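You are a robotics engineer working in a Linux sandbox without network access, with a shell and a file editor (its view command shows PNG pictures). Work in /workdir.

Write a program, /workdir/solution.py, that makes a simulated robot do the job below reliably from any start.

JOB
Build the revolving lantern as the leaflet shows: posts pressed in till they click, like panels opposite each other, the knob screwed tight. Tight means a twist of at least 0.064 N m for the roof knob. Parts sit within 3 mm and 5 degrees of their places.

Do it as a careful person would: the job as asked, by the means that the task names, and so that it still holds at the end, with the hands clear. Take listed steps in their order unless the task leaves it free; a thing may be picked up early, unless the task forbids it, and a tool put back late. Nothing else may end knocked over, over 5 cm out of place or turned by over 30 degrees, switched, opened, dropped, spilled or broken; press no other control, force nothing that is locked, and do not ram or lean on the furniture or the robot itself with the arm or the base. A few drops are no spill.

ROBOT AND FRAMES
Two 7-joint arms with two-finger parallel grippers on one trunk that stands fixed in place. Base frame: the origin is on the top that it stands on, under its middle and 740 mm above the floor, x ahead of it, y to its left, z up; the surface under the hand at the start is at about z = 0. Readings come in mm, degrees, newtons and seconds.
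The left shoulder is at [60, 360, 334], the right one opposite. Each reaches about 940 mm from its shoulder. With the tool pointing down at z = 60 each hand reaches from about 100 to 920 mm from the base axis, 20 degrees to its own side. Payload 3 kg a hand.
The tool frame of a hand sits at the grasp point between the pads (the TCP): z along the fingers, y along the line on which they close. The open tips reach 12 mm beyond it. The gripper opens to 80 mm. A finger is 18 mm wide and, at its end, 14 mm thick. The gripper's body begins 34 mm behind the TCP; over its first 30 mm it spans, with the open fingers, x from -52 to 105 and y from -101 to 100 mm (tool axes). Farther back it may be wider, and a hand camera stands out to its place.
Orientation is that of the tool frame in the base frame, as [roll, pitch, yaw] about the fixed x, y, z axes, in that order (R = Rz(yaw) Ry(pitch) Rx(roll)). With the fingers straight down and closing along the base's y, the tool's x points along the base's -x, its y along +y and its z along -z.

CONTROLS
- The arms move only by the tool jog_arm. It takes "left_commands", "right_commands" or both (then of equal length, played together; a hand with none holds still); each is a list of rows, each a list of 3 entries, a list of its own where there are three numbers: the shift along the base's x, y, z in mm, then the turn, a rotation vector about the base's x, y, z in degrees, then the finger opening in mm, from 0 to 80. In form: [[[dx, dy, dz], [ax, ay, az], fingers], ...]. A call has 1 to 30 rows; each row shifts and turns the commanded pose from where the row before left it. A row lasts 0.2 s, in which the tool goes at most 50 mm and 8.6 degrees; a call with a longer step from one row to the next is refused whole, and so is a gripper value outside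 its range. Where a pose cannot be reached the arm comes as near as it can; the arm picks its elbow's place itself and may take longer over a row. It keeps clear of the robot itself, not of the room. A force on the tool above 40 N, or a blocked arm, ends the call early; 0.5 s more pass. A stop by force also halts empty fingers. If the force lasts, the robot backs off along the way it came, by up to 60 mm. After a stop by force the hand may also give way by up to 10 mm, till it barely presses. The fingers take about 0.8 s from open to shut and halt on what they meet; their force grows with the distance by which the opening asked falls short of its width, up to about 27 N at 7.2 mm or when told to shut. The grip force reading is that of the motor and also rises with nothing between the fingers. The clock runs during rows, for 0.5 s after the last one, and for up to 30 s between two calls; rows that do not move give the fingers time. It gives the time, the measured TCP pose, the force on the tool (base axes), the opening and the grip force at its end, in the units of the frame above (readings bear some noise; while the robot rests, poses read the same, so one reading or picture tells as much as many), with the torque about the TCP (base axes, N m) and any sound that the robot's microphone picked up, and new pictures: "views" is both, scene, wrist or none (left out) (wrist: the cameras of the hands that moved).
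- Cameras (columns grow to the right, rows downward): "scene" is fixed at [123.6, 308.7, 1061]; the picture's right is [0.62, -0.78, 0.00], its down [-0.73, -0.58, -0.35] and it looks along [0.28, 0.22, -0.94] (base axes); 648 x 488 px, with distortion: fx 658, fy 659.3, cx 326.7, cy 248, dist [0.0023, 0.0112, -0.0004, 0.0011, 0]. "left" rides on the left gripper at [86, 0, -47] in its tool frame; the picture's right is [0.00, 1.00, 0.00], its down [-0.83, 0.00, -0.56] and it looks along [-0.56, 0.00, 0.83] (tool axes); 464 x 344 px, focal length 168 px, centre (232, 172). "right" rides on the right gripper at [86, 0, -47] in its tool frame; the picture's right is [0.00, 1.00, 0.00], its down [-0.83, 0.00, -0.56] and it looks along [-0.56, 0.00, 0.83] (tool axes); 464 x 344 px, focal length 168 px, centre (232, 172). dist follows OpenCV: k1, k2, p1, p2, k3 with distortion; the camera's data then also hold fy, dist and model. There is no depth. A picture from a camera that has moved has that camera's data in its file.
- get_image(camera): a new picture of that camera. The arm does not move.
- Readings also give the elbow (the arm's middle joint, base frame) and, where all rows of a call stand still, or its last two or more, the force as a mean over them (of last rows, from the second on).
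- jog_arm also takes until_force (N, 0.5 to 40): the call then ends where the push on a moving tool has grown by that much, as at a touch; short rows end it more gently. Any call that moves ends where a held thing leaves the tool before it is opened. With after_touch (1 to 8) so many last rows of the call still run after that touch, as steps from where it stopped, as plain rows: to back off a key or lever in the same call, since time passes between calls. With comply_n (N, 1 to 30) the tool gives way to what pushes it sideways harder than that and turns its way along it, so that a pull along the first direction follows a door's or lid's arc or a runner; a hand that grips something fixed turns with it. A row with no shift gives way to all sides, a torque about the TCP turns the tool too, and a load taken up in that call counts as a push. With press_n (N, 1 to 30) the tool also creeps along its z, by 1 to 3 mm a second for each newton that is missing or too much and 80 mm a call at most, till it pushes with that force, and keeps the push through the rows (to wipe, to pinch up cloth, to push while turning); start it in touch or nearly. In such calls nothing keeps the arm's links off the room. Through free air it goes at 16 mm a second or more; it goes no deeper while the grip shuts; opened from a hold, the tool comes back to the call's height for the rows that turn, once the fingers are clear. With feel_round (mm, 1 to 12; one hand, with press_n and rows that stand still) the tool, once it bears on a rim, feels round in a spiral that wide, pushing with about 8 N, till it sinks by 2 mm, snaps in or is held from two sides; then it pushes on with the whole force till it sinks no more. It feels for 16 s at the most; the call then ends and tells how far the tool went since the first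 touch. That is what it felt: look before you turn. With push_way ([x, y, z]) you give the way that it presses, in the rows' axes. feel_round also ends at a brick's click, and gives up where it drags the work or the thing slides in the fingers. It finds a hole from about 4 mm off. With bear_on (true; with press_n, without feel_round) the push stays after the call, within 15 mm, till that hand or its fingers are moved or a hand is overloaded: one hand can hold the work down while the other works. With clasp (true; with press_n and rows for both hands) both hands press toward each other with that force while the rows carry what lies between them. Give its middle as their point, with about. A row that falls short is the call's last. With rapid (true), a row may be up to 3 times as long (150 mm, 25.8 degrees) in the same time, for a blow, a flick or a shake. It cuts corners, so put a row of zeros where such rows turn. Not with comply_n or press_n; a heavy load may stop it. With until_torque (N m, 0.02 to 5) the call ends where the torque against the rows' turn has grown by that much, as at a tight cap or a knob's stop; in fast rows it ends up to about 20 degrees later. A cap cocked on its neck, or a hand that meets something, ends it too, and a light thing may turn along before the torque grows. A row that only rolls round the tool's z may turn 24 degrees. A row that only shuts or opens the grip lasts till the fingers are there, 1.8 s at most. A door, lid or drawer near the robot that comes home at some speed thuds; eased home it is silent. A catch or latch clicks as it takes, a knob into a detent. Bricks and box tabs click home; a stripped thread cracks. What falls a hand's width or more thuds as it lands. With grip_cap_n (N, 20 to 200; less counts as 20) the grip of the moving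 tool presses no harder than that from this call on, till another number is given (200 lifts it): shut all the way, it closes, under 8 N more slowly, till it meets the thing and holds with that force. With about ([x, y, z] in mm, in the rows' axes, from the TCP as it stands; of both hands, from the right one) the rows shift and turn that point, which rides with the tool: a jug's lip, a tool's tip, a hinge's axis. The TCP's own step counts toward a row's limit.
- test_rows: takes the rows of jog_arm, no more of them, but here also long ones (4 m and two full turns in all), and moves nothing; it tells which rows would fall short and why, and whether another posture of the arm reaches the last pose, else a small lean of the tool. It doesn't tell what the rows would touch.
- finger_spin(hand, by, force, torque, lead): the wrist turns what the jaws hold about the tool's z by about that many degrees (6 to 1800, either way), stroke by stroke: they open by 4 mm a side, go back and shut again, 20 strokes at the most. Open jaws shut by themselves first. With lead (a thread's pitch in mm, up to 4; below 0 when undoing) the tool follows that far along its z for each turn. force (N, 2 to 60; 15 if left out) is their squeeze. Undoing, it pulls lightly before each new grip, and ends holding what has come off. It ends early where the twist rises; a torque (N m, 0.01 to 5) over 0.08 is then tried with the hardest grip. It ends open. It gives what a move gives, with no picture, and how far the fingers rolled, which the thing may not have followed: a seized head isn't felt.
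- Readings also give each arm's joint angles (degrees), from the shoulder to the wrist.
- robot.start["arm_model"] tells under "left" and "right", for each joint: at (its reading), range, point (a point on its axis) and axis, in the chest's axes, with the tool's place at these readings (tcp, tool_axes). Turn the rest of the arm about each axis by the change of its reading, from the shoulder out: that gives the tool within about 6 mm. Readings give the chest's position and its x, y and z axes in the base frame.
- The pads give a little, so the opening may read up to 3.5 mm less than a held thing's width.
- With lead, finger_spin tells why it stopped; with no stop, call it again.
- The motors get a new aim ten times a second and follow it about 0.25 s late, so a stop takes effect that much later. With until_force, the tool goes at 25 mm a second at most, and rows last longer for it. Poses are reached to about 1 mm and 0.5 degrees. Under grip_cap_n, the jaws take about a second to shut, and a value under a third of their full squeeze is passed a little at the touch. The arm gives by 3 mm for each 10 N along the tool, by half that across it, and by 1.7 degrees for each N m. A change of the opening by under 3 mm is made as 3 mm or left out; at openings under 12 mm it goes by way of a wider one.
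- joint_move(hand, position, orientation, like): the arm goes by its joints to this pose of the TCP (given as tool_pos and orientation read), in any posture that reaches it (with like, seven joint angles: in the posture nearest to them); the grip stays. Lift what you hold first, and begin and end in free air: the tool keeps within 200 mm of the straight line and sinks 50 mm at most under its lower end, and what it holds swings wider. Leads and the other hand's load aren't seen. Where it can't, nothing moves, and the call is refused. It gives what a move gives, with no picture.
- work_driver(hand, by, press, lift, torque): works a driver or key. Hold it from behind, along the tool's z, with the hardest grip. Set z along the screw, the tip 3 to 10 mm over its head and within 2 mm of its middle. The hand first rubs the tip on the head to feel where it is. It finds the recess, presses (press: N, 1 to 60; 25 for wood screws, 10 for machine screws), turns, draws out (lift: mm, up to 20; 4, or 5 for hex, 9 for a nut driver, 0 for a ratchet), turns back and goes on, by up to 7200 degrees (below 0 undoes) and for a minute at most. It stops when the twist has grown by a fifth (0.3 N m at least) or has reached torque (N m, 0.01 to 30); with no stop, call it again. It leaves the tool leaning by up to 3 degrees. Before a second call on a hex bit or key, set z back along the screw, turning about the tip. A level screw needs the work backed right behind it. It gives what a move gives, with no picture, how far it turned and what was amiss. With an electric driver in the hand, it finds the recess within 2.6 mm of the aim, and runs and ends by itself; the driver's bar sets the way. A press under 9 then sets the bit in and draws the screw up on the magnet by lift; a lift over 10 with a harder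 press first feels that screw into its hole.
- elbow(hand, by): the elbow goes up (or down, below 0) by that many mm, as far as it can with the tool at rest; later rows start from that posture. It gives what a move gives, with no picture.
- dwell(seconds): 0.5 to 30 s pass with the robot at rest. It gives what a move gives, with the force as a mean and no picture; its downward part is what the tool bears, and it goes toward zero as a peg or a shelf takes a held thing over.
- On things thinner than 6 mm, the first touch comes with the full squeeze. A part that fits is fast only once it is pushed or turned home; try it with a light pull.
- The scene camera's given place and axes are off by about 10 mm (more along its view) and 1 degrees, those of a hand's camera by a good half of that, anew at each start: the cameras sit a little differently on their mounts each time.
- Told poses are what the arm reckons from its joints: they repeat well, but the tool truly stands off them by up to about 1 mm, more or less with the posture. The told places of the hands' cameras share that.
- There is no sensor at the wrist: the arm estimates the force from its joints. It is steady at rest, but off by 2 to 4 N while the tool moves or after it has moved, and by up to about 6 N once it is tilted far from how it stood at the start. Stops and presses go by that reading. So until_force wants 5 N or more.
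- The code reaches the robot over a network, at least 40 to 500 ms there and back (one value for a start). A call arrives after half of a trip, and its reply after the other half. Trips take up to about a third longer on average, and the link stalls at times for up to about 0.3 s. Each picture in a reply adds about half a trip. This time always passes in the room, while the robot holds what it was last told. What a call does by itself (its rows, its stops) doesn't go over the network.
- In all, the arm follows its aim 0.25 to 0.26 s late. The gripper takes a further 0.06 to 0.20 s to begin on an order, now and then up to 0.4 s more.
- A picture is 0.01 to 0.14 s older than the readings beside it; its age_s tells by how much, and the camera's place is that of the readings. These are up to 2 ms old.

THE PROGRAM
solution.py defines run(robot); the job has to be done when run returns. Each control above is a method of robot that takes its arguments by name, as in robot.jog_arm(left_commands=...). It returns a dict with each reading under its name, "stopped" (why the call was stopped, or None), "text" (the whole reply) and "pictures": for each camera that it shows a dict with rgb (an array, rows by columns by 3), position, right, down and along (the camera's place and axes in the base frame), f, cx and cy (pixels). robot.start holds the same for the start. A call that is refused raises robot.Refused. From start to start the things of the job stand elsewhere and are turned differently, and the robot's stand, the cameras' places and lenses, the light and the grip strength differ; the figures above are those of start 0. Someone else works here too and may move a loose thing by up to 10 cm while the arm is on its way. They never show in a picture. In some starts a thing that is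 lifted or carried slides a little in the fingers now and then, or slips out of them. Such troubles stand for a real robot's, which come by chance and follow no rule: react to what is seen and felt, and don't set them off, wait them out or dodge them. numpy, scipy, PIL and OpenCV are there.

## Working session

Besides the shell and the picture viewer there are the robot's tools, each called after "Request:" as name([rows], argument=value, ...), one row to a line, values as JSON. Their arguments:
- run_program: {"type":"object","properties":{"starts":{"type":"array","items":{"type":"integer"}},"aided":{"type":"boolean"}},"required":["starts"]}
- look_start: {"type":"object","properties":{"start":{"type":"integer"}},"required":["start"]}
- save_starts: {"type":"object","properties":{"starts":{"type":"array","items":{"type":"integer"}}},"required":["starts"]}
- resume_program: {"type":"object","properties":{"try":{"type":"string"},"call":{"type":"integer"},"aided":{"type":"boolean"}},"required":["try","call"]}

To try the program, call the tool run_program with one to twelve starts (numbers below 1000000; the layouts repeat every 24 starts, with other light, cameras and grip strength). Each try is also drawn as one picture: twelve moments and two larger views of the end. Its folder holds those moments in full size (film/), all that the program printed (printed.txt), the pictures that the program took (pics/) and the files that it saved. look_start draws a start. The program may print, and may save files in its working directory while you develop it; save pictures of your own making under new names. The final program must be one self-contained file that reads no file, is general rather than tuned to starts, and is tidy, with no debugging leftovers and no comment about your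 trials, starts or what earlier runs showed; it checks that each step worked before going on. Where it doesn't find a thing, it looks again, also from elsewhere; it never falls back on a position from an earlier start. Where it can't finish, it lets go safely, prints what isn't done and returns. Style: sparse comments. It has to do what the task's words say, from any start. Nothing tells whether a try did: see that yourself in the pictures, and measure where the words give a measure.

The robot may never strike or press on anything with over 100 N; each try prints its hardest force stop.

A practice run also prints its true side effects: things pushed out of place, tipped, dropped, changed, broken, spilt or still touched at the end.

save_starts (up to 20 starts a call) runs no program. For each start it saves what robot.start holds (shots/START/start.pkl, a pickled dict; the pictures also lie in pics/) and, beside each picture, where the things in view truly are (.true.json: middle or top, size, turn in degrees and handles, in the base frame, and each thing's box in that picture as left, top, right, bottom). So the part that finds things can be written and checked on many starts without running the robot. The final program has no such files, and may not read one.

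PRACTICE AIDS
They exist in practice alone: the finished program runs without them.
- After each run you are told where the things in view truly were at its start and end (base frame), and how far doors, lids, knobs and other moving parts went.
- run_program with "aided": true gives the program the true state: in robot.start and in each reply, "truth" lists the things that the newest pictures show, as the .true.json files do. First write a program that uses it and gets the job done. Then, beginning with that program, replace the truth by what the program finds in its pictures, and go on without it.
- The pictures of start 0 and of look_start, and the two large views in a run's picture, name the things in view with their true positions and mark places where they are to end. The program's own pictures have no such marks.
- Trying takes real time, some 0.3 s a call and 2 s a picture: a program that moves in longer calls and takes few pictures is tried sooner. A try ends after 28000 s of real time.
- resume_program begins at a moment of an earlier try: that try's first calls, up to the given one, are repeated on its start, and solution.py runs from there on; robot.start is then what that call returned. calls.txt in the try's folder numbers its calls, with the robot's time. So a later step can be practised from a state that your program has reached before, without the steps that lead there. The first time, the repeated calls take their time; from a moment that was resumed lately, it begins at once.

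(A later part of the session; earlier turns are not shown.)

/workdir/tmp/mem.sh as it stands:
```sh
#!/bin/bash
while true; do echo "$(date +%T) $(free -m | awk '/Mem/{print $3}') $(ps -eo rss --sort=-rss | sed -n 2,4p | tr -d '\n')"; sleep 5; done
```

Request:
run_program(starts=[105,106,107,108,109,110,111,112,113,114,115,116])

```text
start 105: the program ran to its end; ended at 1389 s after 680 calls; force stops 0; side effects: none; picture: runs/067_start105/film.png
truly, at the start (base frame, mm): lantern base middle [198.0, -58.0, 11.0], turned 99.0 degrees; red lantern panel middle [353.0, 376.0, 59.0], turned -87.0 degrees; yellow lantern panel middle [433.0, 379.0, 59.0], turned -87.0 degrees; red lantern panel middle [393.0, 378.0, 59.0], turned -87.0 degrees; yellow lantern panel middle [473.0, 381.0, 59.0], turned -87.0 degrees; round lamp middle [606.0, 338.0, 12.0], turned 20.0 degrees; brass spindle middle [320.0, 250.0, 56.0], turned -85.0 degrees; picture drum middle [387.0, -91.0, 29.0], turned 6.0 degrees; top frame middle [143.0, 132.0, 6.0], turned -14.0 degrees; lantern roof middle [411.0, 89.0, 36.0], turned 166.0 degrees; grooved post middle [499.0, 267.0, 75.0], turned -85.0 degrees; grooved post middle [454.0, 263.0, 75.0], turned -85.0 degrees; grooved post middle [409.0, 258.0, 75.0], turned -85.0 degrees; grooved post middle [365.0, 254.0, 75.0], turned -85.0 degrees; roof knob middle [213.0, 393.0, 13.0], turned 41.0 degrees; lantern leaflet middle [647.0, 54.0, 133.0], turned -88.0 degrees
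truly, at the end (base frame, mm): lantern base middle [199.0, -59.0, 11.0], turned 99.0 degrees; top frame middle [199.0, -59.0, 138.0], turned -81.0 degrees; lantern roof middle [199.0, -59.0, 172.0], turned 100.0 degrees; grooved post middle [137.0, -15.0, 78.0], turned -81.0 degrees; grooved post middle [243.0, 3.0, 78.0], turned -171.0 degrees; roof knob middle [199.0, -59.0, 215.0], turned -8.0 degrees
The lantern is built.

start 106: the program ran to its end; ended at 1586 s after 722 calls; force stops 0; side effects: none; picture: runs/067_start106/film.png
truly, at the start (base frame, mm): lantern base middle [245.0, -61.0, 11.0], turned -159.0 degrees; red lantern panel middle [443.0, 326.0, 59.0], turned -60.0 degrees; yellow lantern panel middle [512.0, 367.0, 59.0], turned -60.0 degrees; red lantern panel middle [478.0, 346.0, 59.0], turned -60.0 degrees; yellow lantern panel middle [547.0, 387.0, 59.0], turned -60.0 degrees; round lamp middle [247.0, 377.0, 12.0], turned -139.0 degrees; brass spindle middle [188.0, 271.0, 56.0], turned -91.0 degrees; picture drum middle [412.0, -72.0, 29.0], turned 36.0 degrees; top frame middle [275.0, 120.0, 6.0], turned -90.0 degrees; lantern roof middle [444.0, 120.0, 36.0], turned 15.0 degrees; grooved post middle [368.0, 268.0, 75.0], turned -91.0 degrees; grooved post middle [323.0, 269.0, 75.0], turned -91.0 degrees; grooved post middle [278.0, 269.0, 75.0], turned -91.0 degrees; grooved post middle [233.0, 270.0, 75.0], turned -91.0 degrees; roof knob middle [107.0, 141.0, 13.0], turned -144.0 degrees; lantern leaflet middle [654.0, 41.0, 133.0], turned -89.0 degrees
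truly, at the end (base frame, mm): lantern base middle [246.0, -61.0, 11.0], turned -159.0 degrees; red lantern panel middle [227.0, -10.0, 76.0], turned -159.0 degrees; top frame middle [246.0, -60.0, 138.0], turned -69.0 degrees; lantern roof middle [246.0, -60.0, 172.0], turned -158.0 degrees; grooved post middle [176.0, -30.0, 78.0], turned -70.0 degrees; grooved post middle [277.0, 9.0, 78.0], turned -160.0 degrees; roof knob middle [246.0, -60.0, 215.0], turned -72.0 degrees
The lantern is built.

start 107: the program ran to its end; ended at 1618 s after 825 calls; force stops 0; side effects: none; picture: runs/067_start107/film.png
truly, at the start (base frame, mm): lantern base middle [219.0, -39.0, 11.0], turned 179.0 degrees; red lantern panel middle [470.0, 326.0, 59.0], turned -88.0 degrees; yellow lantern panel middle [550.0, 329.0, 59.0], turned -88.0 degrees; red lantern panel middle [510.0, 327.0, 59.0], turned -88.0 degrees; yellow lantern panel middle [590.0, 330.0, 59.0], turned -88.0 degrees; round lamp middle [493.0, 425.0, 12.0], turned -30.0 degrees; brass spindle middle [233.0, 282.0, 56.0], turned -97.0 degrees; picture drum middle [394.0, -115.0, 29.0], turned -150.0 degrees; top frame middle [213.0, 127.0, 6.0], turned -92.0 degrees; lantern roof middle [446.0, 50.0, 36.0], turned 73.0 degrees; grooved post middle [412.0, 260.0, 75.0], turned -97.0 degrees; grooved post middle [367.0, 266.0, 75.0], turned -97.0 degrees; grooved post middle [323.0, 271.0, 75.0], turned -97.0 degrees; grooved post middle [278.0, 276.0, 75.0], turned -97.0 degrees; roof knob middle [234.0, 424.0, 13.0], turned 133.0 degrees; lantern leaflet middle [656.0, 53.0, 133.0], turned -90.0 degrees
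truly, at the end (base frame, mm): lantern base middle [219.0, -40.0, 11.0], turned 179.0 degrees; yellow lantern panel middle [221.0, 14.0, 76.0], turned 179.0 degrees; top frame middle [219.0, -40.0, 138.0], turned -92.0 degrees; lantern roof middle [219.0, -40.0, 172.0], turned -2.0 degrees; grooved post middle [274.0, 13.0, 78.0], turned -91.0 degrees; grooved post middle [166.0, 15.0, 78.0], turned -91.0 degrees; roof knob middle [219.0, -40.0, 215.0], turned -132.0 degrees
The lantern is built.

start 108: the program ran to its end; ended at 1585 s after 759 calls; force stops 0; side effects: none; picture: runs/067_start108/film.png
truly, at the start (base frame, mm): lantern base middle [250.0, 197.0, 11.0], turned 64.0 degrees; red lantern panel middle [440.0, 653.0, 59.0], turned -91.0 degrees; yellow lantern panel middle [520.0, 651.0, 59.0], turned -91.0 degrees; red lantern panel middle [480.0, 652.0, 59.0], turned -91.0 degrees; yellow lantern panel middle [560.0, 651.0, 59.0], turned -91.0 degrees; round lamp middle [226.0, 638.0, 12.0], turned 11.0 degrees; brass spindle middle [251.0, 565.0, 56.0], turned -91.0 degrees; picture drum middle [441.0, 248.0, 29.0], turned 118.0 degrees; top frame middle [254.0, 424.0, 6.0], turned 27.0 degrees; lantern roof middle [445.0, 411.0, 36.0], turned -87.0 degrees; grooved post middle [431.0, 561.0, 75.0], turned -91.0 degrees; grooved post middle [386.0, 562.0, 75.0], turned -91.0 degrees; grooved post middle [341.0, 563.0, 75.0], turned -91.0 degrees; grooved post middle [296.0, 564.0, 75.0], turned -91.0 degrees; roof knob middle [111.0, 644.0, 13.0], turned 170.0 degrees; feed guide middle [421.0, -45.0, 46.0], turned -90.0 degrees
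truly, at the end (base frame, mm): lantern base middle [420.0, 193.0, 11.0], turned 64.0 degrees; yellow lantern panel middle [372.0, 217.0, 76.0], turned -116.0 degrees; red lantern panel middle [444.0, 242.0, 76.0], turned -26.0 degrees; top frame middle [420.0, 194.0, 138.0], turned -117.0 degrees; lantern roof middle [420.0, 194.0, 172.0], turned 154.0 degrees; grooved post middle [348.0, 168.0, 78.0], turned 64.0 degrees; grooved post middle [492.0, 218.0, 78.0], turned 154.0 degrees; grooved post middle [395.0, 265.0, 78.0], turned 153.0 degrees; roof knob middle [420.0, 194.0, 215.0], turned 88.0 degrees
The lantern is built.

start 109: the program ran to its end; ended at 1306 s after 853 calls; force stops 0; side effects: none; picture: runs/067_start109/film.png
truly, at the start (base frame, mm): lantern base middle [182.0, -108.0, 11.0], turned 111.0 degrees; red lantern panel middle [387.0, 376.0, 59.0], turned -80.0 degrees; yellow lantern panel middle [466.0, 390.0, 59.0], turned -80.0 degrees; red lantern panel middle [426.0, 383.0, 59.0], turned -80.0 degrees; yellow lantern panel middle [505.0, 397.0, 59.0], turned -80.0 degrees; round lamp middle [31.0, 231.0, 12.0], turned 92.0 degrees; brass spindle middle [314.0, 247.0, 56.0], turned -85.0 degrees; picture drum middle [351.0, -106.0, 29.0], turned 103.0 degrees; top frame middle [261.0, 85.0, 6.0], turned -72.0 degrees; lantern roof middle [447.0, 39.0, 36.0], turned 73.0 degrees; grooved post middle [493.0, 263.0, 75.0], turned -85.0 degrees; grooved post middle [448.0, 259.0, 75.0], turned -85.0 degrees; grooved post middle [404.0, 255.0, 75.0], turned -85.0 degrees; grooved post middle [359.0, 251.0, 75.0], turned -85.0 degrees; roof knob middle [204.0, 417.0, 13.0], turned -137.0 degrees; lantern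 leaflet middle [649.0, 45.0, 133.0], turned -90.0 degrees
truly, at the end (base frame, mm): lantern base middle [183.0, -108.0, 11.0], turned 111.0 degrees; yellow lantern panel middle [465.0, 390.0, 59.0], turned -80.0 degrees; yellow lantern panel middle [499.0, 395.0, 59.0], turned -80.0 degrees; top frame middle [261.0, 85.0, 6.0], turned -72.0 degrees; lantern roof middle [447.0, 39.0, 36.0], turned 73.0 degrees; roof knob middle [204.0, 417.0, 13.0], turned -137.0 degrees
Not finished: the panel could not be fitted: there is no way to bring the panel to its place. Still to fit: panel, frame, roof, knob.

start 110: the program ran to its end; ended at 1408 s after 739 calls; force stops 0; side effects: none; picture: runs/067_start110/film.png
truly, at the start (base frame, mm): lantern base middle [216.0, 210.0, 11.0], turned -136.0 degrees; red lantern panel middle [415.0, 691.0, 59.0], turned -102.0 degrees; yellow lantern panel middle [493.0, 673.0, 59.0], turned -102.0 degrees; red lantern panel middle [454.0, 682.0, 59.0], turned -102.0 degrees; yellow lantern panel middle [532.0, 665.0, 59.0], turned -102.0 degrees; round lamp middle [156.0, 655.0, 12.0], turned 98.0 degrees; brass spindle middle [171.0, 573.0, 56.0], turned -89.0 degrees; picture drum middle [429.0, 146.0, 29.0], turned -67.0 degrees; top frame middle [268.0, 440.0, 6.0], turned 169.0 degrees; lantern roof middle [440.0, 380.0, 36.0], turned -178.0 degrees; grooved post middle [351.0, 576.0, 75.0], turned -89.0 degrees; grooved post middle [306.0, 575.0, 75.0], turned -89.0 degrees; grooved post middle [261.0, 574.0, 75.0], turned -89.0 degrees; grooved post middle [216.0, 574.0, 75.0], turned -89.0 degrees; roof knob middle [490.0, 513.0, 13.0], turned -102.0 degrees; feed guide middle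 [421.0, -45.0, 46.0], turned -90.0 degrees
truly, at the end (base frame, mm): lantern base middle [396.0, 180.0, 11.0], turned -136.0 degrees; yellow lantern panel middle [358.0, 219.0, 76.0], turned 44.0 degrees; top frame middle [396.0, 180.0, 138.0], turned 133.0 degrees; lantern roof middle [396.0, 180.0, 172.0], turned -137.0 degrees; grooved post middle [397.0, 256.0, 78.0], turned -135.0 degrees; roof knob middle [396.0, 180.0, 215.0], turned -87.0 degrees
The lantern is built.

start 111: the program ran to its end; ended at 1466 s after 735 calls; force stops 0; side effects: none; picture: runs/067_start111/film.png
truly, at the start (base frame, mm): lantern base middle [261.0, 185.0, 11.0], turned -43.0 degrees; red lantern panel middle [352.0, 675.0, 59.0], turned -90.0 degrees; yellow lantern panel middle [432.0, 675.0, 59.0], turned -90.0 degrees; red lantern panel middle [392.0, 675.0, 59.0], turned -90.0 degrees; yellow lantern panel middle [472.0, 675.0, 59.0], turned -90.0 degrees; round lamp middle [549.0, 682.0, 12.0], turned 122.0 degrees; brass spindle middle [212.0, 554.0, 56.0], turned -87.0 degrees; picture drum middle [417.0, 193.0, 29.0], turned 48.0 degrees; top frame middle [244.0, 396.0, 6.0], turned 12.0 degrees; lantern roof middle [420.0, 395.0, 36.0], turned 81.0 degrees; grooved post middle [392.0, 562.0, 75.0], turned -87.0 degrees; grooved post middle [347.0, 560.0, 75.0], turned -87.0 degrees; grooved post middle [302.0, 558.0, 75.0], turned -87.0 degrees; grooved post middle [257.0, 556.0, 75.0], turned -87.0 degrees; roof knob middle [183.0, 617.0, 13.0], turned 11.0 degrees; feed guide middle [421.0, -45.0, 46.0], turned -90.0 degrees
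truly, at the end (base frame, mm): lantern base middle [396.0, 179.0, 11.0], turned -43.0 degrees; yellow lantern panel middle [359.0, 139.0, 76.0], turned -43.0 degrees; red lantern panel middle [356.0, 215.0, 76.0], turned 47.0 degrees; top frame middle [396.0, 179.0, 138.0], turned -134.0 degrees; lantern roof middle [396.0, 179.0, 172.0], turned 47.0 degrees; grooved post middle [393.0, 255.0, 78.0], turned -133.0 degrees; grooved post middle [320.0, 176.0, 78.0], turned -133.0 degrees; grooved post middle [399.0, 102.0, 78.0], turned 137.0 degrees; roof knob middle [396.0, 179.0, 215.0], turned -83.0 degrees
The lantern is built.

start 112: the program ran to its end; ended at 1430 s after 694 calls; force stops 0; side effects: none; picture: runs/067_start112/film.png
truly, at the start (base frame, mm): lantern base middle [239.0, -10.0, 11.0], turned -177.0 degrees; red lantern panel middle [342.0, 462.0, 59.0], turned -83.0 degrees; yellow lantern panel middle [421.0, 472.0, 59.0], turned -83.0 degrees; red lantern panel middle [382.0, 467.0, 59.0], turned -83.0 degrees; yellow lantern panel middle [461.0, 477.0, 59.0], turned -83.0 degrees; round lamp middle [175.0, 441.0, 12.0], turned 62.0 degrees; brass spindle middle [242.0, 332.0, 56.0], turned -91.0 degrees; picture drum middle [486.0, -84.0, 29.0], turned 133.0 degrees; top frame middle [234.0, 177.0, 6.0], turned -92.0 degrees; lantern roof middle [451.0, 139.0, 36.0], turned 101.0 degrees; grooved post middle [422.0, 330.0, 75.0], turned -91.0 degrees; grooved post middle [377.0, 330.0, 75.0], turned -91.0 degrees; grooved post middle [332.0, 331.0, 75.0], turned -91.0 degrees; grooved post middle [287.0, 332.0, 75.0], turned -91.0 degrees; roof knob middle [87.0, 198.0, 13.0], turned 106.0 degrees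; lantern leaflet middle [654.0, 111.0, 133.0], turned -89.0 degrees
truly, at the end (base frame, mm): lantern base middle [240.0, -10.0, 11.0], turned -177.0 degrees; top frame middle [240.0, -10.0, 138.0], turned -87.0 degrees; lantern roof middle [240.0, -10.0, 172.0], turned -176.0 degrees; grooved post middle [291.0, 47.0, 78.0], turned -87.0 degrees; roof knob middle [240.0, -10.0, 215.0], turned 130.0 degrees
The lantern is built.

start 113: the program ran to its end; ended at 1397 s after 715 calls; force stops 0; side effects: none; picture: runs/067_start113/film.png
truly, at the start (base frame, mm): lantern base middle [226.0, -84.0, 11.0], turned 166.0 degrees; red lantern panel middle [402.0, 401.0, 59.0], turned -92.0 degrees; yellow lantern panel middle [482.0, 398.0, 59.0], turned -92.0 degrees; red lantern panel middle [442.0, 399.0, 59.0], turned -92.0 degrees; yellow lantern panel middle [522.0, 396.0, 59.0], turned -92.0 degrees; round lamp middle [260.0, 371.0, 12.0], turned -59.0 degrees; brass spindle middle [240.0, 260.0, 56.0], turned -90.0 degrees; picture drum middle [409.0, -95.0, 29.0], turned -122.0 degrees; top frame middle [250.0, 121.0, 6.0], turned -123.0 degrees; lantern roof middle [451.0, 79.0, 36.0], turned -89.0 degrees; grooved post middle [420.0, 260.0, 75.0], turned -90.0 degrees; grooved post middle [375.0, 260.0, 75.0], turned -90.0 degrees; grooved post middle [330.0, 260.0, 75.0], turned -90.0 degrees; grooved post middle [285.0, 260.0, 75.0], turned -90.0 degrees; roof knob middle [503.0, 221.0, 13.0], turned -81.0 degrees; panel holder middle [460.0, 399.0, 11.0], turned -92.0 degrees
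truly, at the end (base frame, mm): lantern base middle [226.0, -84.0, 11.0], turned 166.0 degrees; yellow lantern panel middle [174.0, -71.0, 76.0], turned -104.0 degrees; red lantern panel middle [239.0, -31.0, 76.0], turned -14.0 degrees; top frame middle [226.0, -84.0, 138.0], turned -105.0 degrees; lantern roof middle [226.0, -84.0, 172.0], turned 75.0 degrees; grooved post middle [187.0, -18.0, 78.0], turned -104.0 degrees; grooved post middle [160.0, -123.0, 78.0], turned -104.0 degrees; grooved post middle [291.0, -45.0, 78.0], turned 165.0 degrees; roof knob middle [226.0, -84.0, 215.0], turned 144.0 degrees
The lantern is built.

start 114: the program ran to its end; ended at 1517 s after 741 calls; force stops 0; side effects: none; picture: runs/067_start114/film.png
truly, at the start (base frame, mm): lantern base middle [223.0, -90.0, 11.0], turned 65.0 degrees; red lantern panel middle [464.0, 369.0, 59.0], turned -78.0 degrees; yellow lantern panel middle [542.0, 386.0, 59.0], turned -78.0 degrees; red lantern panel middle [503.0, 378.0, 59.0], turned -78.0 degrees; yellow lantern panel middle [581.0, 395.0, 59.0], turned -78.0 degrees; round lamp middle [146.0, 245.0, 12.0], turned 87.0 degrees; brass spindle middle [276.0, 272.0, 56.0], turned -95.0 degrees; picture drum middle [469.0, -196.0, 29.0], turned -175.0 degrees; top frame middle [224.0, 105.0, 6.0], turned -74.0 degrees; lantern roof middle [431.0, 106.0, 36.0], turned -88.0 degrees; grooved post middle [455.0, 257.0, 75.0], turned -95.0 degrees; grooved post middle [410.0, 261.0, 75.0], turned -95.0 degrees; grooved post middle [365.0, 265.0, 75.0], turned -95.0 degrees; grooved post middle [320.0, 268.0, 75.0], turned -95.0 degrees; roof knob middle [211.0, 320.0, 13.0], turned -107.0 degrees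; lantern leaflet middle [653.0, 84.0, 133.0], turned -89.0 degrees
truly, at the end (base frame, mm): lantern base middle [222.0, -90.0, 11.0], turned 65.0 degrees; red lantern panel middle [174.0, -68.0, 76.0], turned -115.0 degrees; top frame middle [222.0, -90.0, 138.0], turned -25.0 degrees; lantern roof middle [222.0, -90.0, 172.0], turned 66.0 degrees; grooved post middle [195.0, -19.0, 78.0], turned -114.0 degrees; grooved post middle [150.0, -117.0, 78.0], turned 155.0 degrees; roof knob middle [222.0, -90.0, 215.0], turned -158.0 degrees
The lantern is built.

start 115: the program ran to its end; ended at 699 s after 339 calls; force stops 0; side effects: none; picture: runs/067_start115/film.png
truly, at the start (base frame, mm): lantern base middle [232.0, 201.0, 11.0], turned 107.0 degrees; red lantern panel middle [244.0, 703.0, 59.0], turned -94.0 degrees; yellow lantern panel middle [324.0, 698.0, 59.0], turned -94.0 degrees; red lantern panel middle [284.0, 701.0, 59.0], turned -94.0 degrees; yellow lantern panel middle [364.0, 695.0, 59.0], turned -94.0 degrees; round lamp middle [113.0, 571.0, 12.0], turned -23.0 degrees; brass spindle middle [273.0, 585.0, 56.0], turned -91.0 degrees; picture drum middle [442.0, 223.0, 29.0], turned 71.0 degrees; top frame middle [284.0, 383.0, 6.0], turned -89.0 degrees; lantern roof middle [442.0, 463.0, 36.0], turned 174.0 degrees; grooved post middle [453.0, 582.0, 75.0], turned -91.0 degrees; grooved post middle [408.0, 582.0, 75.0], turned -91.0 degrees; grooved post middle [363.0, 583.0, 75.0], turned -91.0 degrees; grooved post middle [318.0, 584.0, 75.0], turned -91.0 degrees; roof knob middle [136.0, 509.0, 13.0], turned -164.0 degrees; feed guide middle [421.0, -45.0, 46.0], turned -90.0 degrees
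truly, at the end (base frame, mm): lantern base middle [396.0, 180.0, 11.0], turned 106.0 degrees; red lantern panel middle [244.0, 703.0, 59.0], turned -94.0 degrees; yellow lantern panel middle [324.0, 698.0, 59.0], turned -94.0 degrees; red lantern panel middle [284.0, 701.0, 59.0], turned -94.0 degrees; yellow lantern panel middle [364.0, 695.0, 59.0], turned -94.0 degrees; round lamp middle [396.0, 179.0, 26.0], turned 105.0 degrees; brass spindle middle [273.0, 585.0, 56.0], turned -91.0 degrees; picture drum middle [528.0, 53.0, 29.0], turned -118.0 degrees; top frame middle [284.0, 383.0, 6.0], turned -89.0 degrees; lantern roof middle [442.0, 463.0, 36.0], turned 174.0 degrees; grooved post middle [453.0, 582.0, 75.0], turned -91.0 degrees; grooved post middle [408.0, 582.0, 75.0], turned -91.0 degrees; grooved post middle [363.0, 583.0, 75.0], turned -91.0 degrees; grooved post middle [318.0, 584.0, 75.0], turned -91.0 degrees; roof knob middle [136.0, 509.0, 13.0], turned -164.0 degrees
Not finished: the spindle is not to be found. Still to fit: spindle, drum, post, panel, frame, roof, knob.

start 116: the program ran to its end; ended at 1397 s after 678 calls; force stops 0; side effects: none; picture: runs/067_start116/film.png
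truly, at the start (base frame, mm): lantern base middle [370.0, -132.0, 11.0], turned 89.0 degrees; red lantern panel middle [325.0, 389.0, 59.0], turned -98.0 degrees; yellow lantern panel middle [404.0, 377.0, 59.0], turned -98.0 degrees; red lantern panel middle [364.0, 383.0, 59.0], turned -98.0 degrees; yellow lantern panel middle [443.0, 371.0, 59.0], turned -98.0 degrees; round lamp middle [236.0, 405.0, 12.0], turned -159.0 degrees; brass spindle middle [210.0, 270.0, 56.0], turned -91.0 degrees; picture drum middle [371.0, 12.0, 29.0], turned -5.0 degrees; top frame middle [230.0, 77.0, 6.0], turned -98.0 degrees; lantern roof middle [424.0, 136.0, 36.0], turned 3.0 degrees; grooved post middle [390.0, 267.0, 75.0], turned -91.0 degrees; grooved post middle [345.0, 267.0, 75.0], turned -91.0 degrees; grooved post middle [300.0, 268.0, 75.0], turned -91.0 degrees; grooved post middle [255.0, 269.0, 75.0], turned -91.0 degrees; roof knob middle [509.0, 365.0, 13.0], turned 93.0 degrees; lantern leaflet middle [625.0, 59.0, 133.0], turned -85.0 degrees
truly, at the end (base frame, mm): lantern base middle [370.0, -132.0, 11.0], turned 90.0 degrees; yellow lantern panel middle [371.0, -79.0, 76.0], turned 0.0 degrees; red lantern panel middle [317.0, -132.0, 76.0], turned -90.0 degrees; top frame middle [370.0, -133.0, 138.0], turned -91.0 degrees; lantern roof middle [370.0, -133.0, 172.0], turned -91.0 degrees; grooved post middle [425.0, -79.0, 78.0], turned -91.0 degrees; grooved post middle [317.0, -78.0, 78.0], turned 90.0 degrees; grooved post middle [316.0, -186.0, 78.0], turned -91.0 degrees; roof knob middle [370.0, -133.0, 215.0], turned -7.0 degrees
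The lantern is built.
```

```bash
cd /workdir; sort -k2 -n tmp/mem.txt | tail -2; pkill -f tmp/mem.sh; tail -75 runs/067_start115/calls.txt | tr '\n' ';' | sed 's/ s / /g' | cut -c1-2500; echo; ls runs/067_start115/pics | grep png | tr '\n' ' '; echo; ls runs/067_start109/pics | grep png | tail -40 | tr '\n' ' '
```

```text
bash: line 860: setsid: command not found
265 528.7 elbow;266 529.9 jog_arm;267 530.1 test_rows;268 537.5 jog_arm;269 540.8 jog_arm;270 542.5 jog_arm;271 543.3 jog_arm;272 545.5 joint_move;273 545.7 test_rows;274 553.6 jog_arm;275 556.5 jog_arm;276 557.8 elbow;277 558.9 jog_arm;278 559.2 test_rows;279 562.5 jog_arm;280 564.4 jog_arm;281 564.6 test_rows;282 567.2 jog_arm;283 568.4 jog_arm;284 574.7 test_rows;285 574.9 test_rows;286 578.4 jog_arm;287 580.0 jog_arm;288 580.2 test_rows;289 580.4 test_rows;290 584.3 jog_arm;291 585.5 jog_arm;292 585.8 test_rows;293 585.9 test_rows;294 589.7 jog_arm;295 590.9 jog_arm;296 594.5 test_rows;297 600.2 jog_arm;298 601.4 jog_arm;299 601.6 test_rows;300 605.5 jog_arm;301 606.8 elbow;302 607.9 jog_arm;303 608.1 test_rows;304 611.4 jog_arm;305 612.7 elbow;306 614.6 jog_arm;307 614.8 test_rows;308 616.7 jog_arm;309 617.9 jog_arm;310 618.1 test_rows;311 624.9 jog_arm;312 629.4 jog_arm;313 630.5 elbow;314 632.2 jog_arm;315 633.0 jog_arm;316 635.4 joint_move;317 635.6 test_rows;318 641.5 jog_arm;319 642.7 jog_arm;320 655.3 test_rows;321 661.1 jog_arm;322 662.1 jog_arm;323 662.5 test_rows;324 662.6 test_rows;325 669.8 jog_arm;326 671.3 jog_arm;327 671.6 test_rows;328 671.8 test_rows;329 676.3 jog_arm;330 677.7 jog_arm;331 678.0 test_rows;332 678.1 test_rows;333 681.9 jog_arm;334 683.3 jog_arm;335 689.2 jog_arm;336 689.4 test_rows;337 696.2 jog_arm;338 698.4 jog_arm;339 699.3 jog_arm;

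000_left.png 000_right.png 000_scene.png 012_right.png 015_right.png 030_left.png 034_left.png 038_left.png 045_left.png 050_left.png 055_left.png 072_right.png 078_right.png 084_right.png 095_right.png 096_right.png 108_right.png 114_right.png 118_right.png 123_right.png 130_right.png 131_right.png 140_right.png 144_right.png 149_right.png 153_right.png 168_left.png 169_left.png 180_left.png 182_left.png 183_left.png 189_left.png 195_left.png 201_left.png 202_left.png 203_left.png 209_left.png 214_left.png 218_left.png 229_right.png 233_right.png 246_left.png 249_left.png 252_left.png 257_left.png 261_left.png 265_left.png 272_left.png 277_left.png 283_left.png 287_left.png 291_left.png 302_right.png 306_right.png 319_left.png 322_left.png 325_left.png 329_left.png 333_left.png 338_left.png 341_left.png 345_left.png 349_left.png 352_left.png 363_right.png 371_left.png 375_left.png 379_left.png 
685_left.png 686_left.png 691_left.png 696_left.png 698_left.png 699_left.png 702_left.png 708_left.png 713_left.png 714_left.png 719_left.png 724_left.png 726_left.png 727_left.png 730_left.png 736_left.png 741_left.png 743_left.png 747_left.png 755_left.png 759_left.png 763_left.png 778_left.png 782_left.png 786_left.png 800_left.png 804_left.png 808_left.png 822_left.png 826_left.png 830_left.png 843_left.png 847_left.png 852_left.png 865_left.png 869_left.png 873_left.png 887_left.png 891_left.png 895_left.png 
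```

View /workdir/runs/067_start115/film.png

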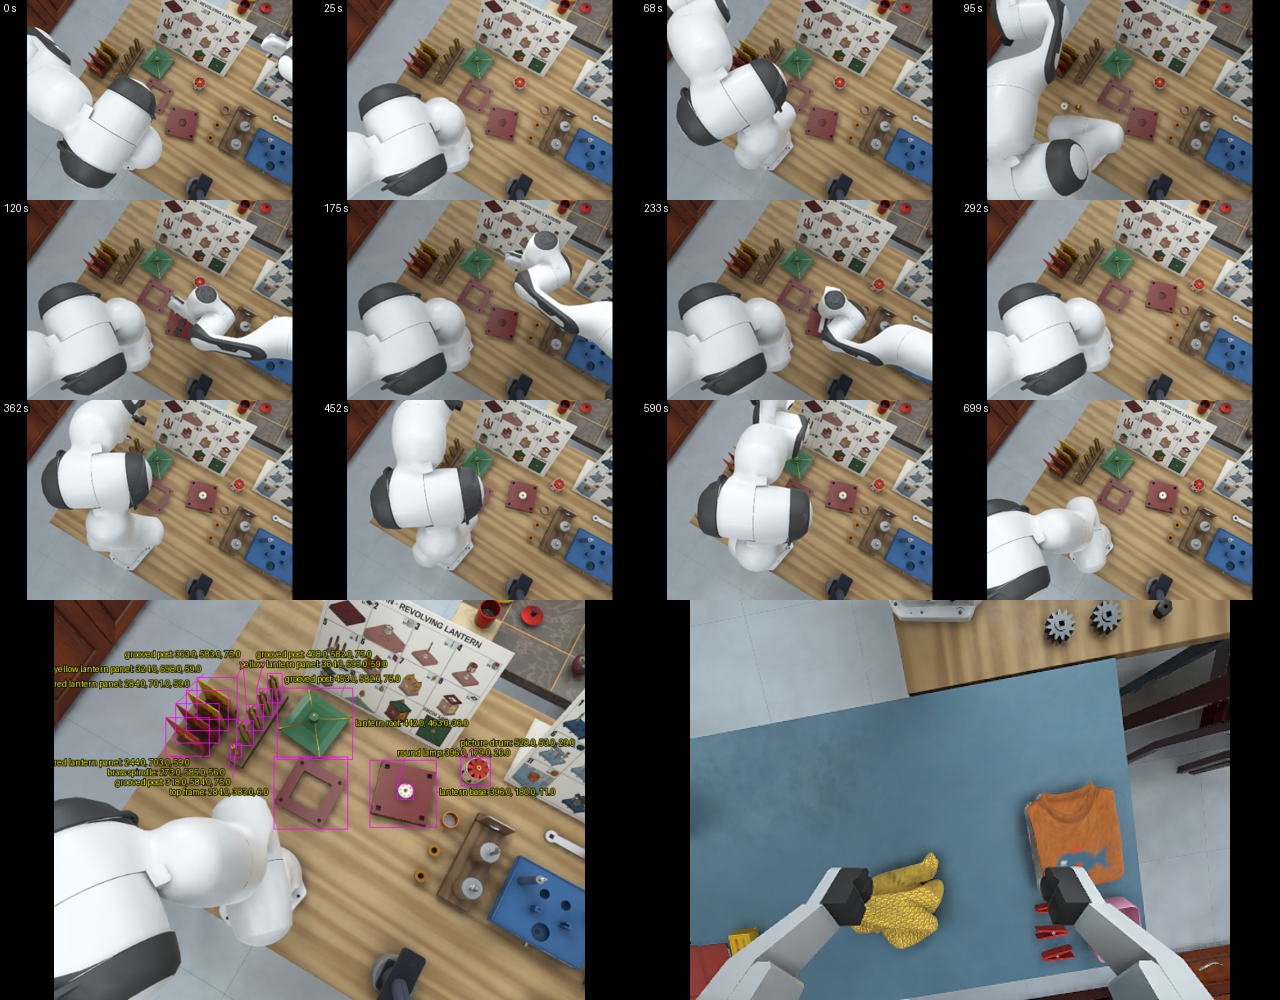

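View /workdir/runs/067_start109/film.png

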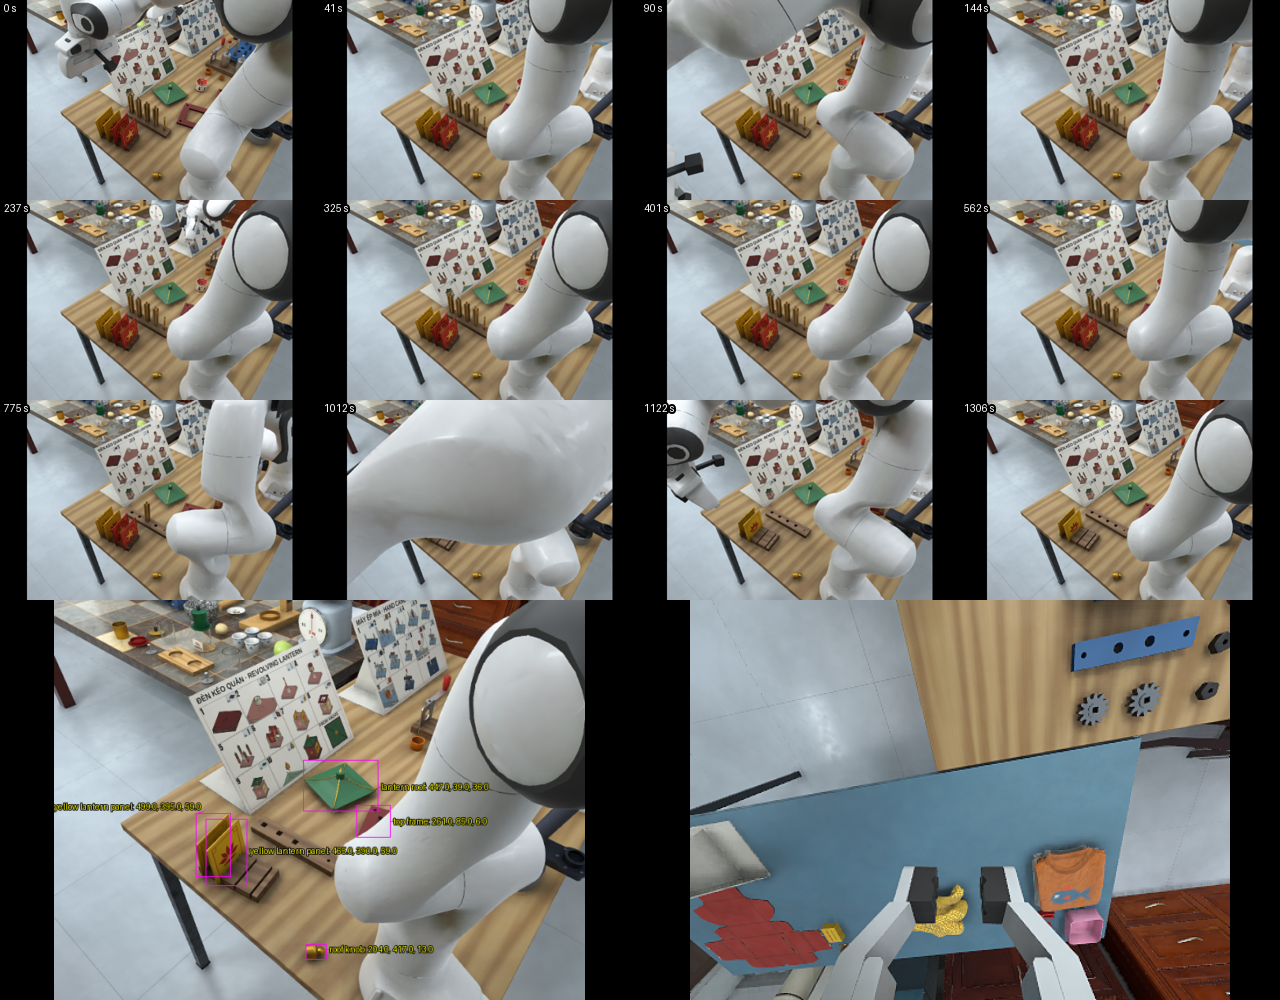

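```bash
cd /workdir && cat > tmp/mont.py <<'E'
import sys,cv2,numpy as np
run=sys.argv[1]; names=sys.argv[2].split(','); sc=float(sys.argv[3]) if len(sys.argv)>3 else 1; cols=int(sys.argv[4]) if len(sys.argv)>4 else 3
import glob
I=[]
for n in names:
    f=glob.glob('/workdir/runs/%s/pics/%s_*.png'%(run,n.zfill(3)))[0]; im=cv2.resize(cv2.imread(f),None,fx=sc,fy=sc,interpolation=cv2.INTER_CUBIC); cv2.putText(im,n,(5,20),0,0.7,(0,255,255),2); I.append(im)
while len(I)%cols: I.append(0*I[0])
cv2.imwrite('/workdir/tmp/m.png',np.vstack([np.hstack(I[i:i+cols]) for i in range(0,len(I),cols)]))
E
python3 tmp/mont.py 067_start115 218,246,249,252,257,261,265,272,277 1 3; cp tmp/m.png tmp/m1.png; python3 tmp/mont.py 067_start109 724,726,727,730,736,741,743,747,755,759,763,778 1 3; cp tmp/m.png tmp/m2.png; sed -n 185,262p runs/067_start115/calls.txt | tr '\n' ';' | sed 's/ s / /g'
```

```text
185 376.8 test_rows;186 383.3 jog_arm;187 385.7 jog_arm;188 386.6 jog_arm;189 387.4 jog_arm;190 389.6 joint_move;191 389.8 test_rows;192 397.1 jog_arm;193 398.3 jog_arm;194 399.5 jog_arm;195 399.7 test_rows;196 401.8 jog_arm;197 403.4 elbow;198 404.5 jog_arm;199 404.8 test_rows;200 411.5 jog_arm;201 414.8 jog_arm;202 416.5 jog_arm;203 417.3 jog_arm;204 419.4 joint_move;205 419.6 test_rows;206 426.8 jog_arm;207 429.6 jog_arm;208 430.6 elbow;209 431.8 jog_arm;210 432.0 test_rows;211 434.7 jog_arm;212 435.9 jog_arm;213 436.1 test_rows;214 439.4 jog_arm;215 441.3 jog_arm;216 448.2 test_rows;217 448.3 test_rows;218 451.7 jog_arm;219 454.0 jog_arm;220 454.3 test_rows;221 454.5 test_rows;222 458.2 jog_arm;223 459.4 jog_arm;224 459.7 test_rows;225 459.8 test_rows;226 463.6 jog_arm;227 464.8 jog_arm;228 470.6 test_rows;229 470.8 test_rows;230 471.0 test_rows;231 471.1 test_rows;232 476.3 jog_arm;233 477.5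 jog_arm;234 477.7 test_rows;235 478.8 jog_arm;236 479.8 jog_arm;237 479.8 test_rows;238 481.0 jog_arm;239 482.5 jog_arm;240 483.3 jog_arm;241 483.6 test_rows;242 483.8 test_rows;243 486.7 jog_arm;244 488.1 jog_arm;245 488.4 test_rows;246 488.6 test_rows;247 492.3 jog_arm;248 493.5 jog_arm;249 493.8 test_rows;250 494.0 test_rows;251 497.7 jog_arm;252 498.9 jog_arm;253 502.9 test_rows;254 509.4 jog_arm;255 511.8 jog_arm;256 512.8 jog_arm;257 513.5 jog_arm;258 515.6 joint_move;259 515.9 test_rows;260 522.4 jog_arm;261 523.6 jog_arm;262 524.8 jog_arm;
```

View /workdir/tmp/m1.png

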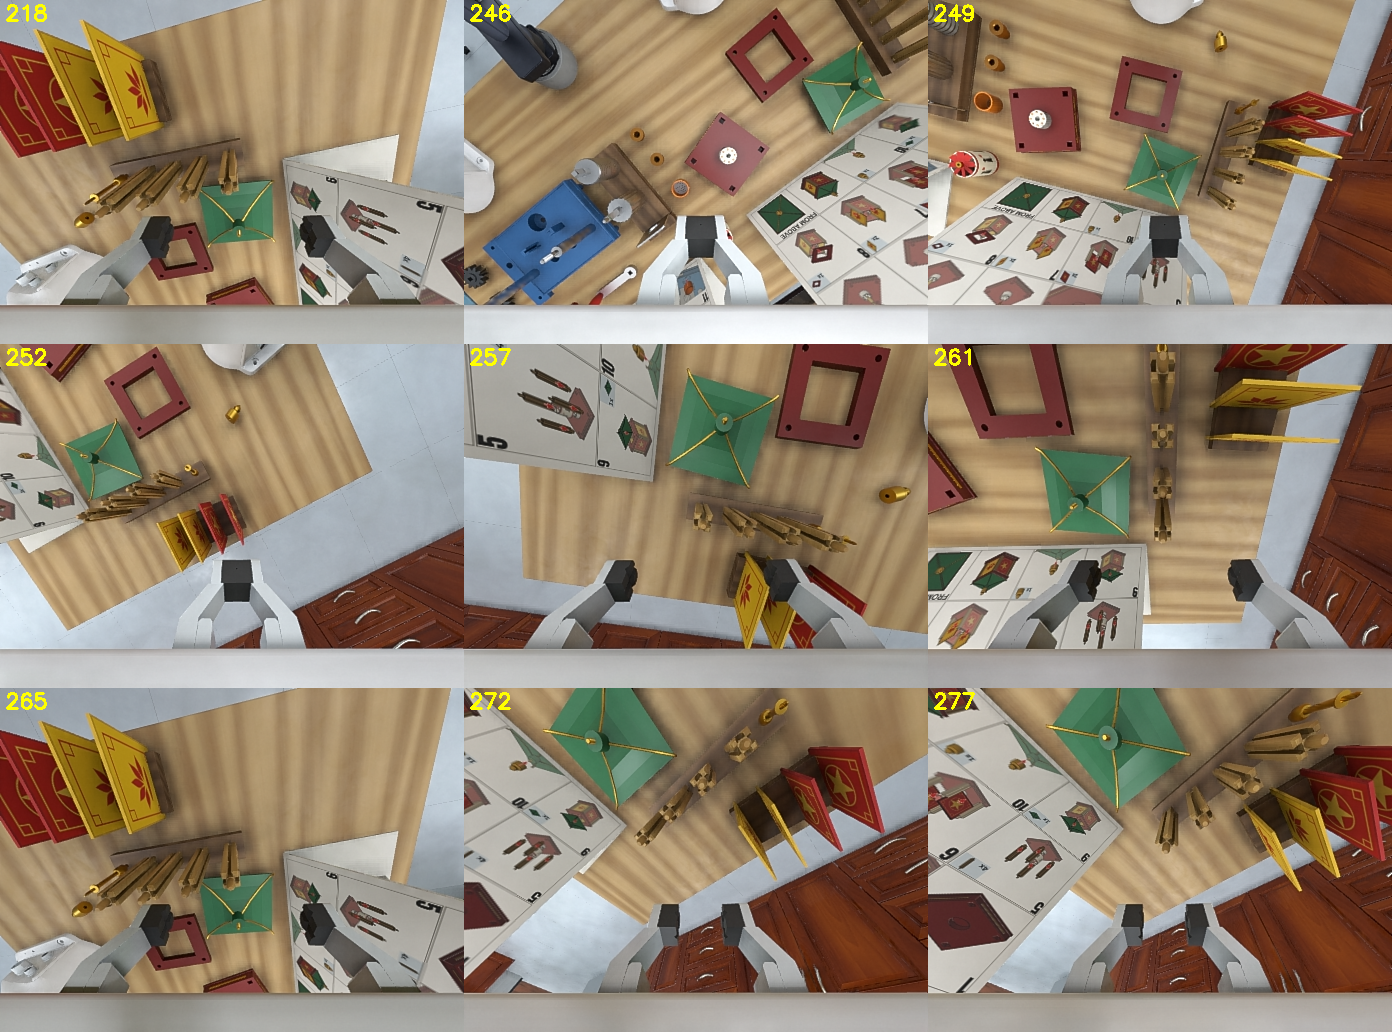

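View /workdir/tmp/m2.png

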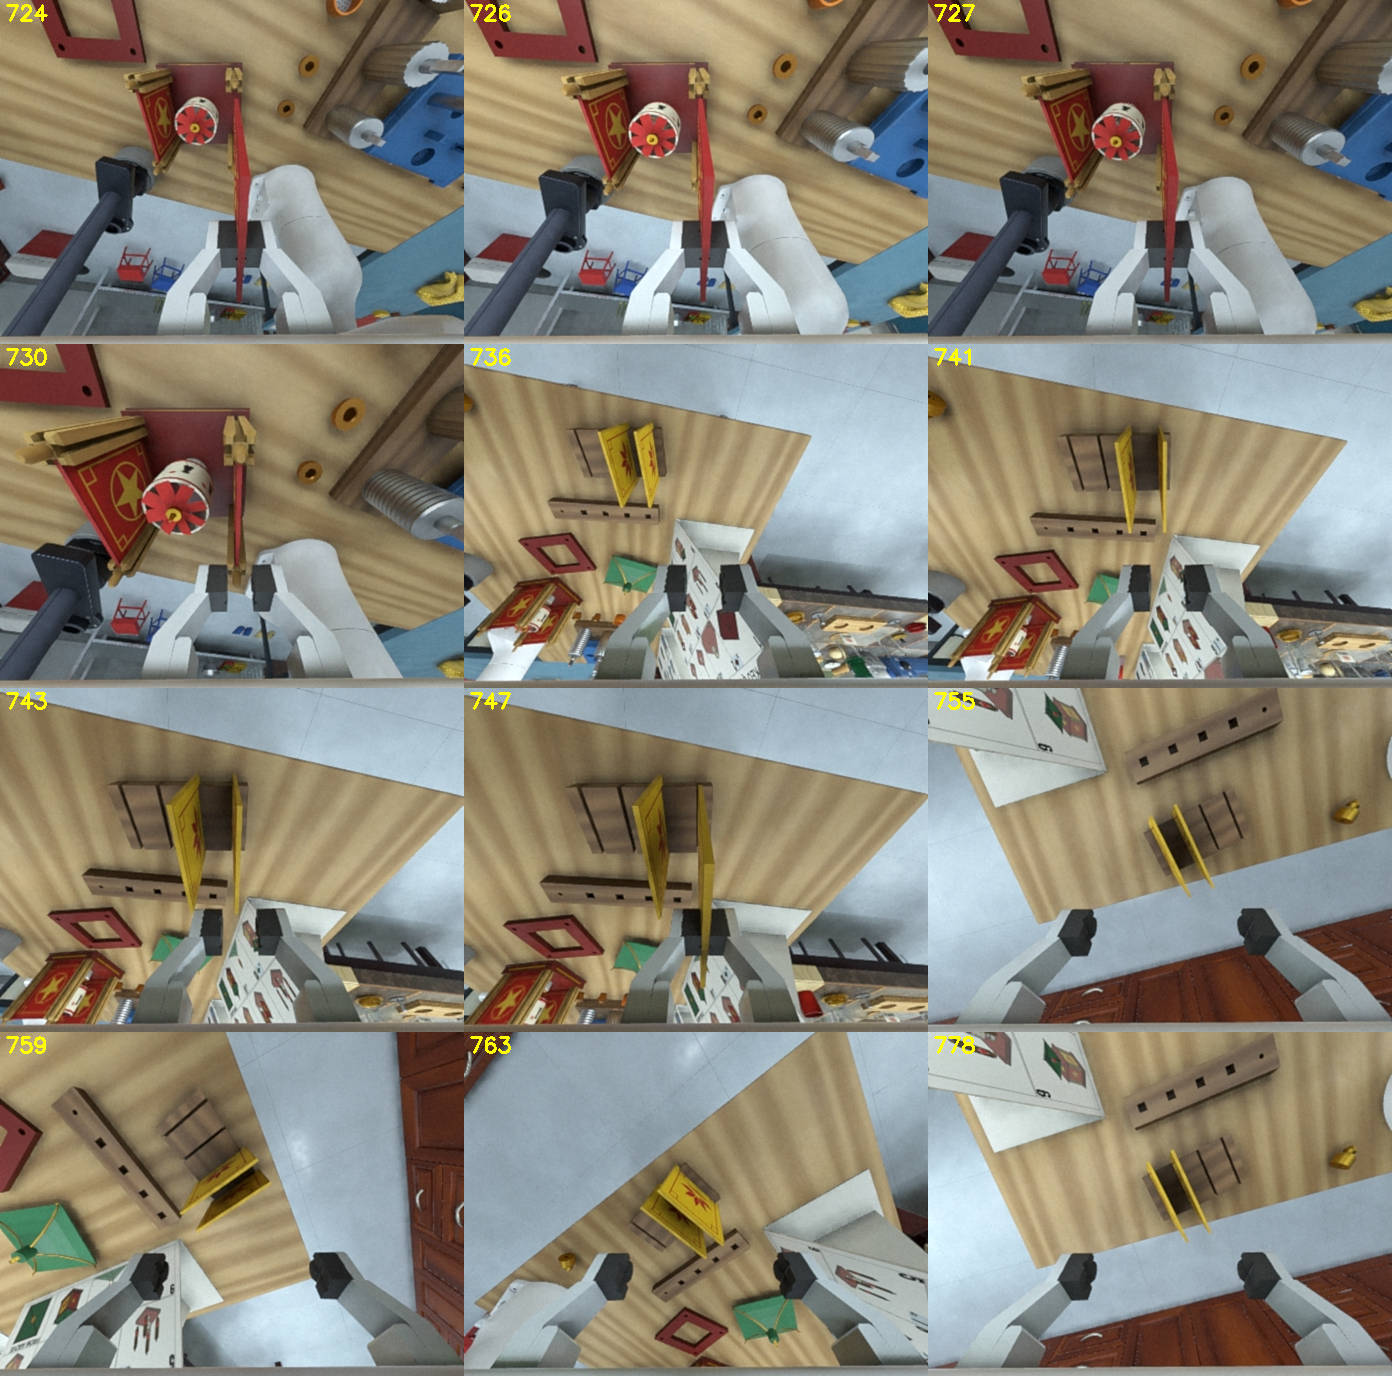

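```bash
cd /workdir && cat runs/067_start115/pics/012_right.json; echo; cat tmp/t33.py | head -30; ls shots | tr '\n' ' '; ls runs/067_start115
```

```text
{"position": [327.8, -95.2, 391.6], "right": [-0.7081, 0.7061, 0.0062], "down": [0.7024, 0.7033, 0.1088], "along": [0.0725, 0.0813, -0.9941], "f": 167.5, "cx": 232.0, "cy": 172.0, "age_s": 0.024}
import pickle,sys,glob,json,re
from multiprocessing import Pool
def job(a):
    src,k=a; G={}; exec(open(src).read(),G)
    st=pickle.load(open('shots/%d/start.pkl'%k,'rb'))
    class R: start=st
    d=G['Dev'](R); d.note=lambda *a,**k:None
    tr=pickle.load(open(sorted(f for f in glob.glob('runs/0[4-6]*/truth.pkl') if int(re.search(r'start(\d+)',f)[1])%24==k and len([t for t in pickle.load(open(f,'rb')) if 'knob' in t['name'] or 'lamp' in t['name']])>1)[-1],'rb'))
    d.from_truth(tr); out=[]
    flat=G['flat']
    for kind,z in (('lamp',14),('spindle',20)):
        t=d.loose(kind)[0]; P=d.plan(t,[d.base.frame@flat(z=z)])
        out.append('%s '%kind+' '.join('%s%.1f'%(h[0],min([p[0] for p in P if p[1].hand==h]+[99])) for h in ('left','right')))
        d.things.remove(t)
    t=d.loose('knob')[0]; P=d.turnings(t,16); out.append('knob '+' '.join('%s%.1f'%(h[0],min([p[0] for p in P if p[1].hand==h]+[99])) for h in ('left','right')))
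    return ' '.join(out)
def safe(a):
    try: return job(a)
    except Exception as e: return repr(e)[:60]
if __name__=='__main__':
    with Pool(4) as p:
        A=p.map(safe,[('tmp/old9.py',k) for k in range(24)]); B=p.map(safe,[('solution.py',k) for k in range(24)])
    for k in range(24): print(k,A[k],'|',B[k])
0 1 10 11 12 13 14 15 16 17 18 19 2 20 21 22 23 3 4 5 6 7 8 9 calls.txt
film
film.png
pics
printed.txt
solution.py
```

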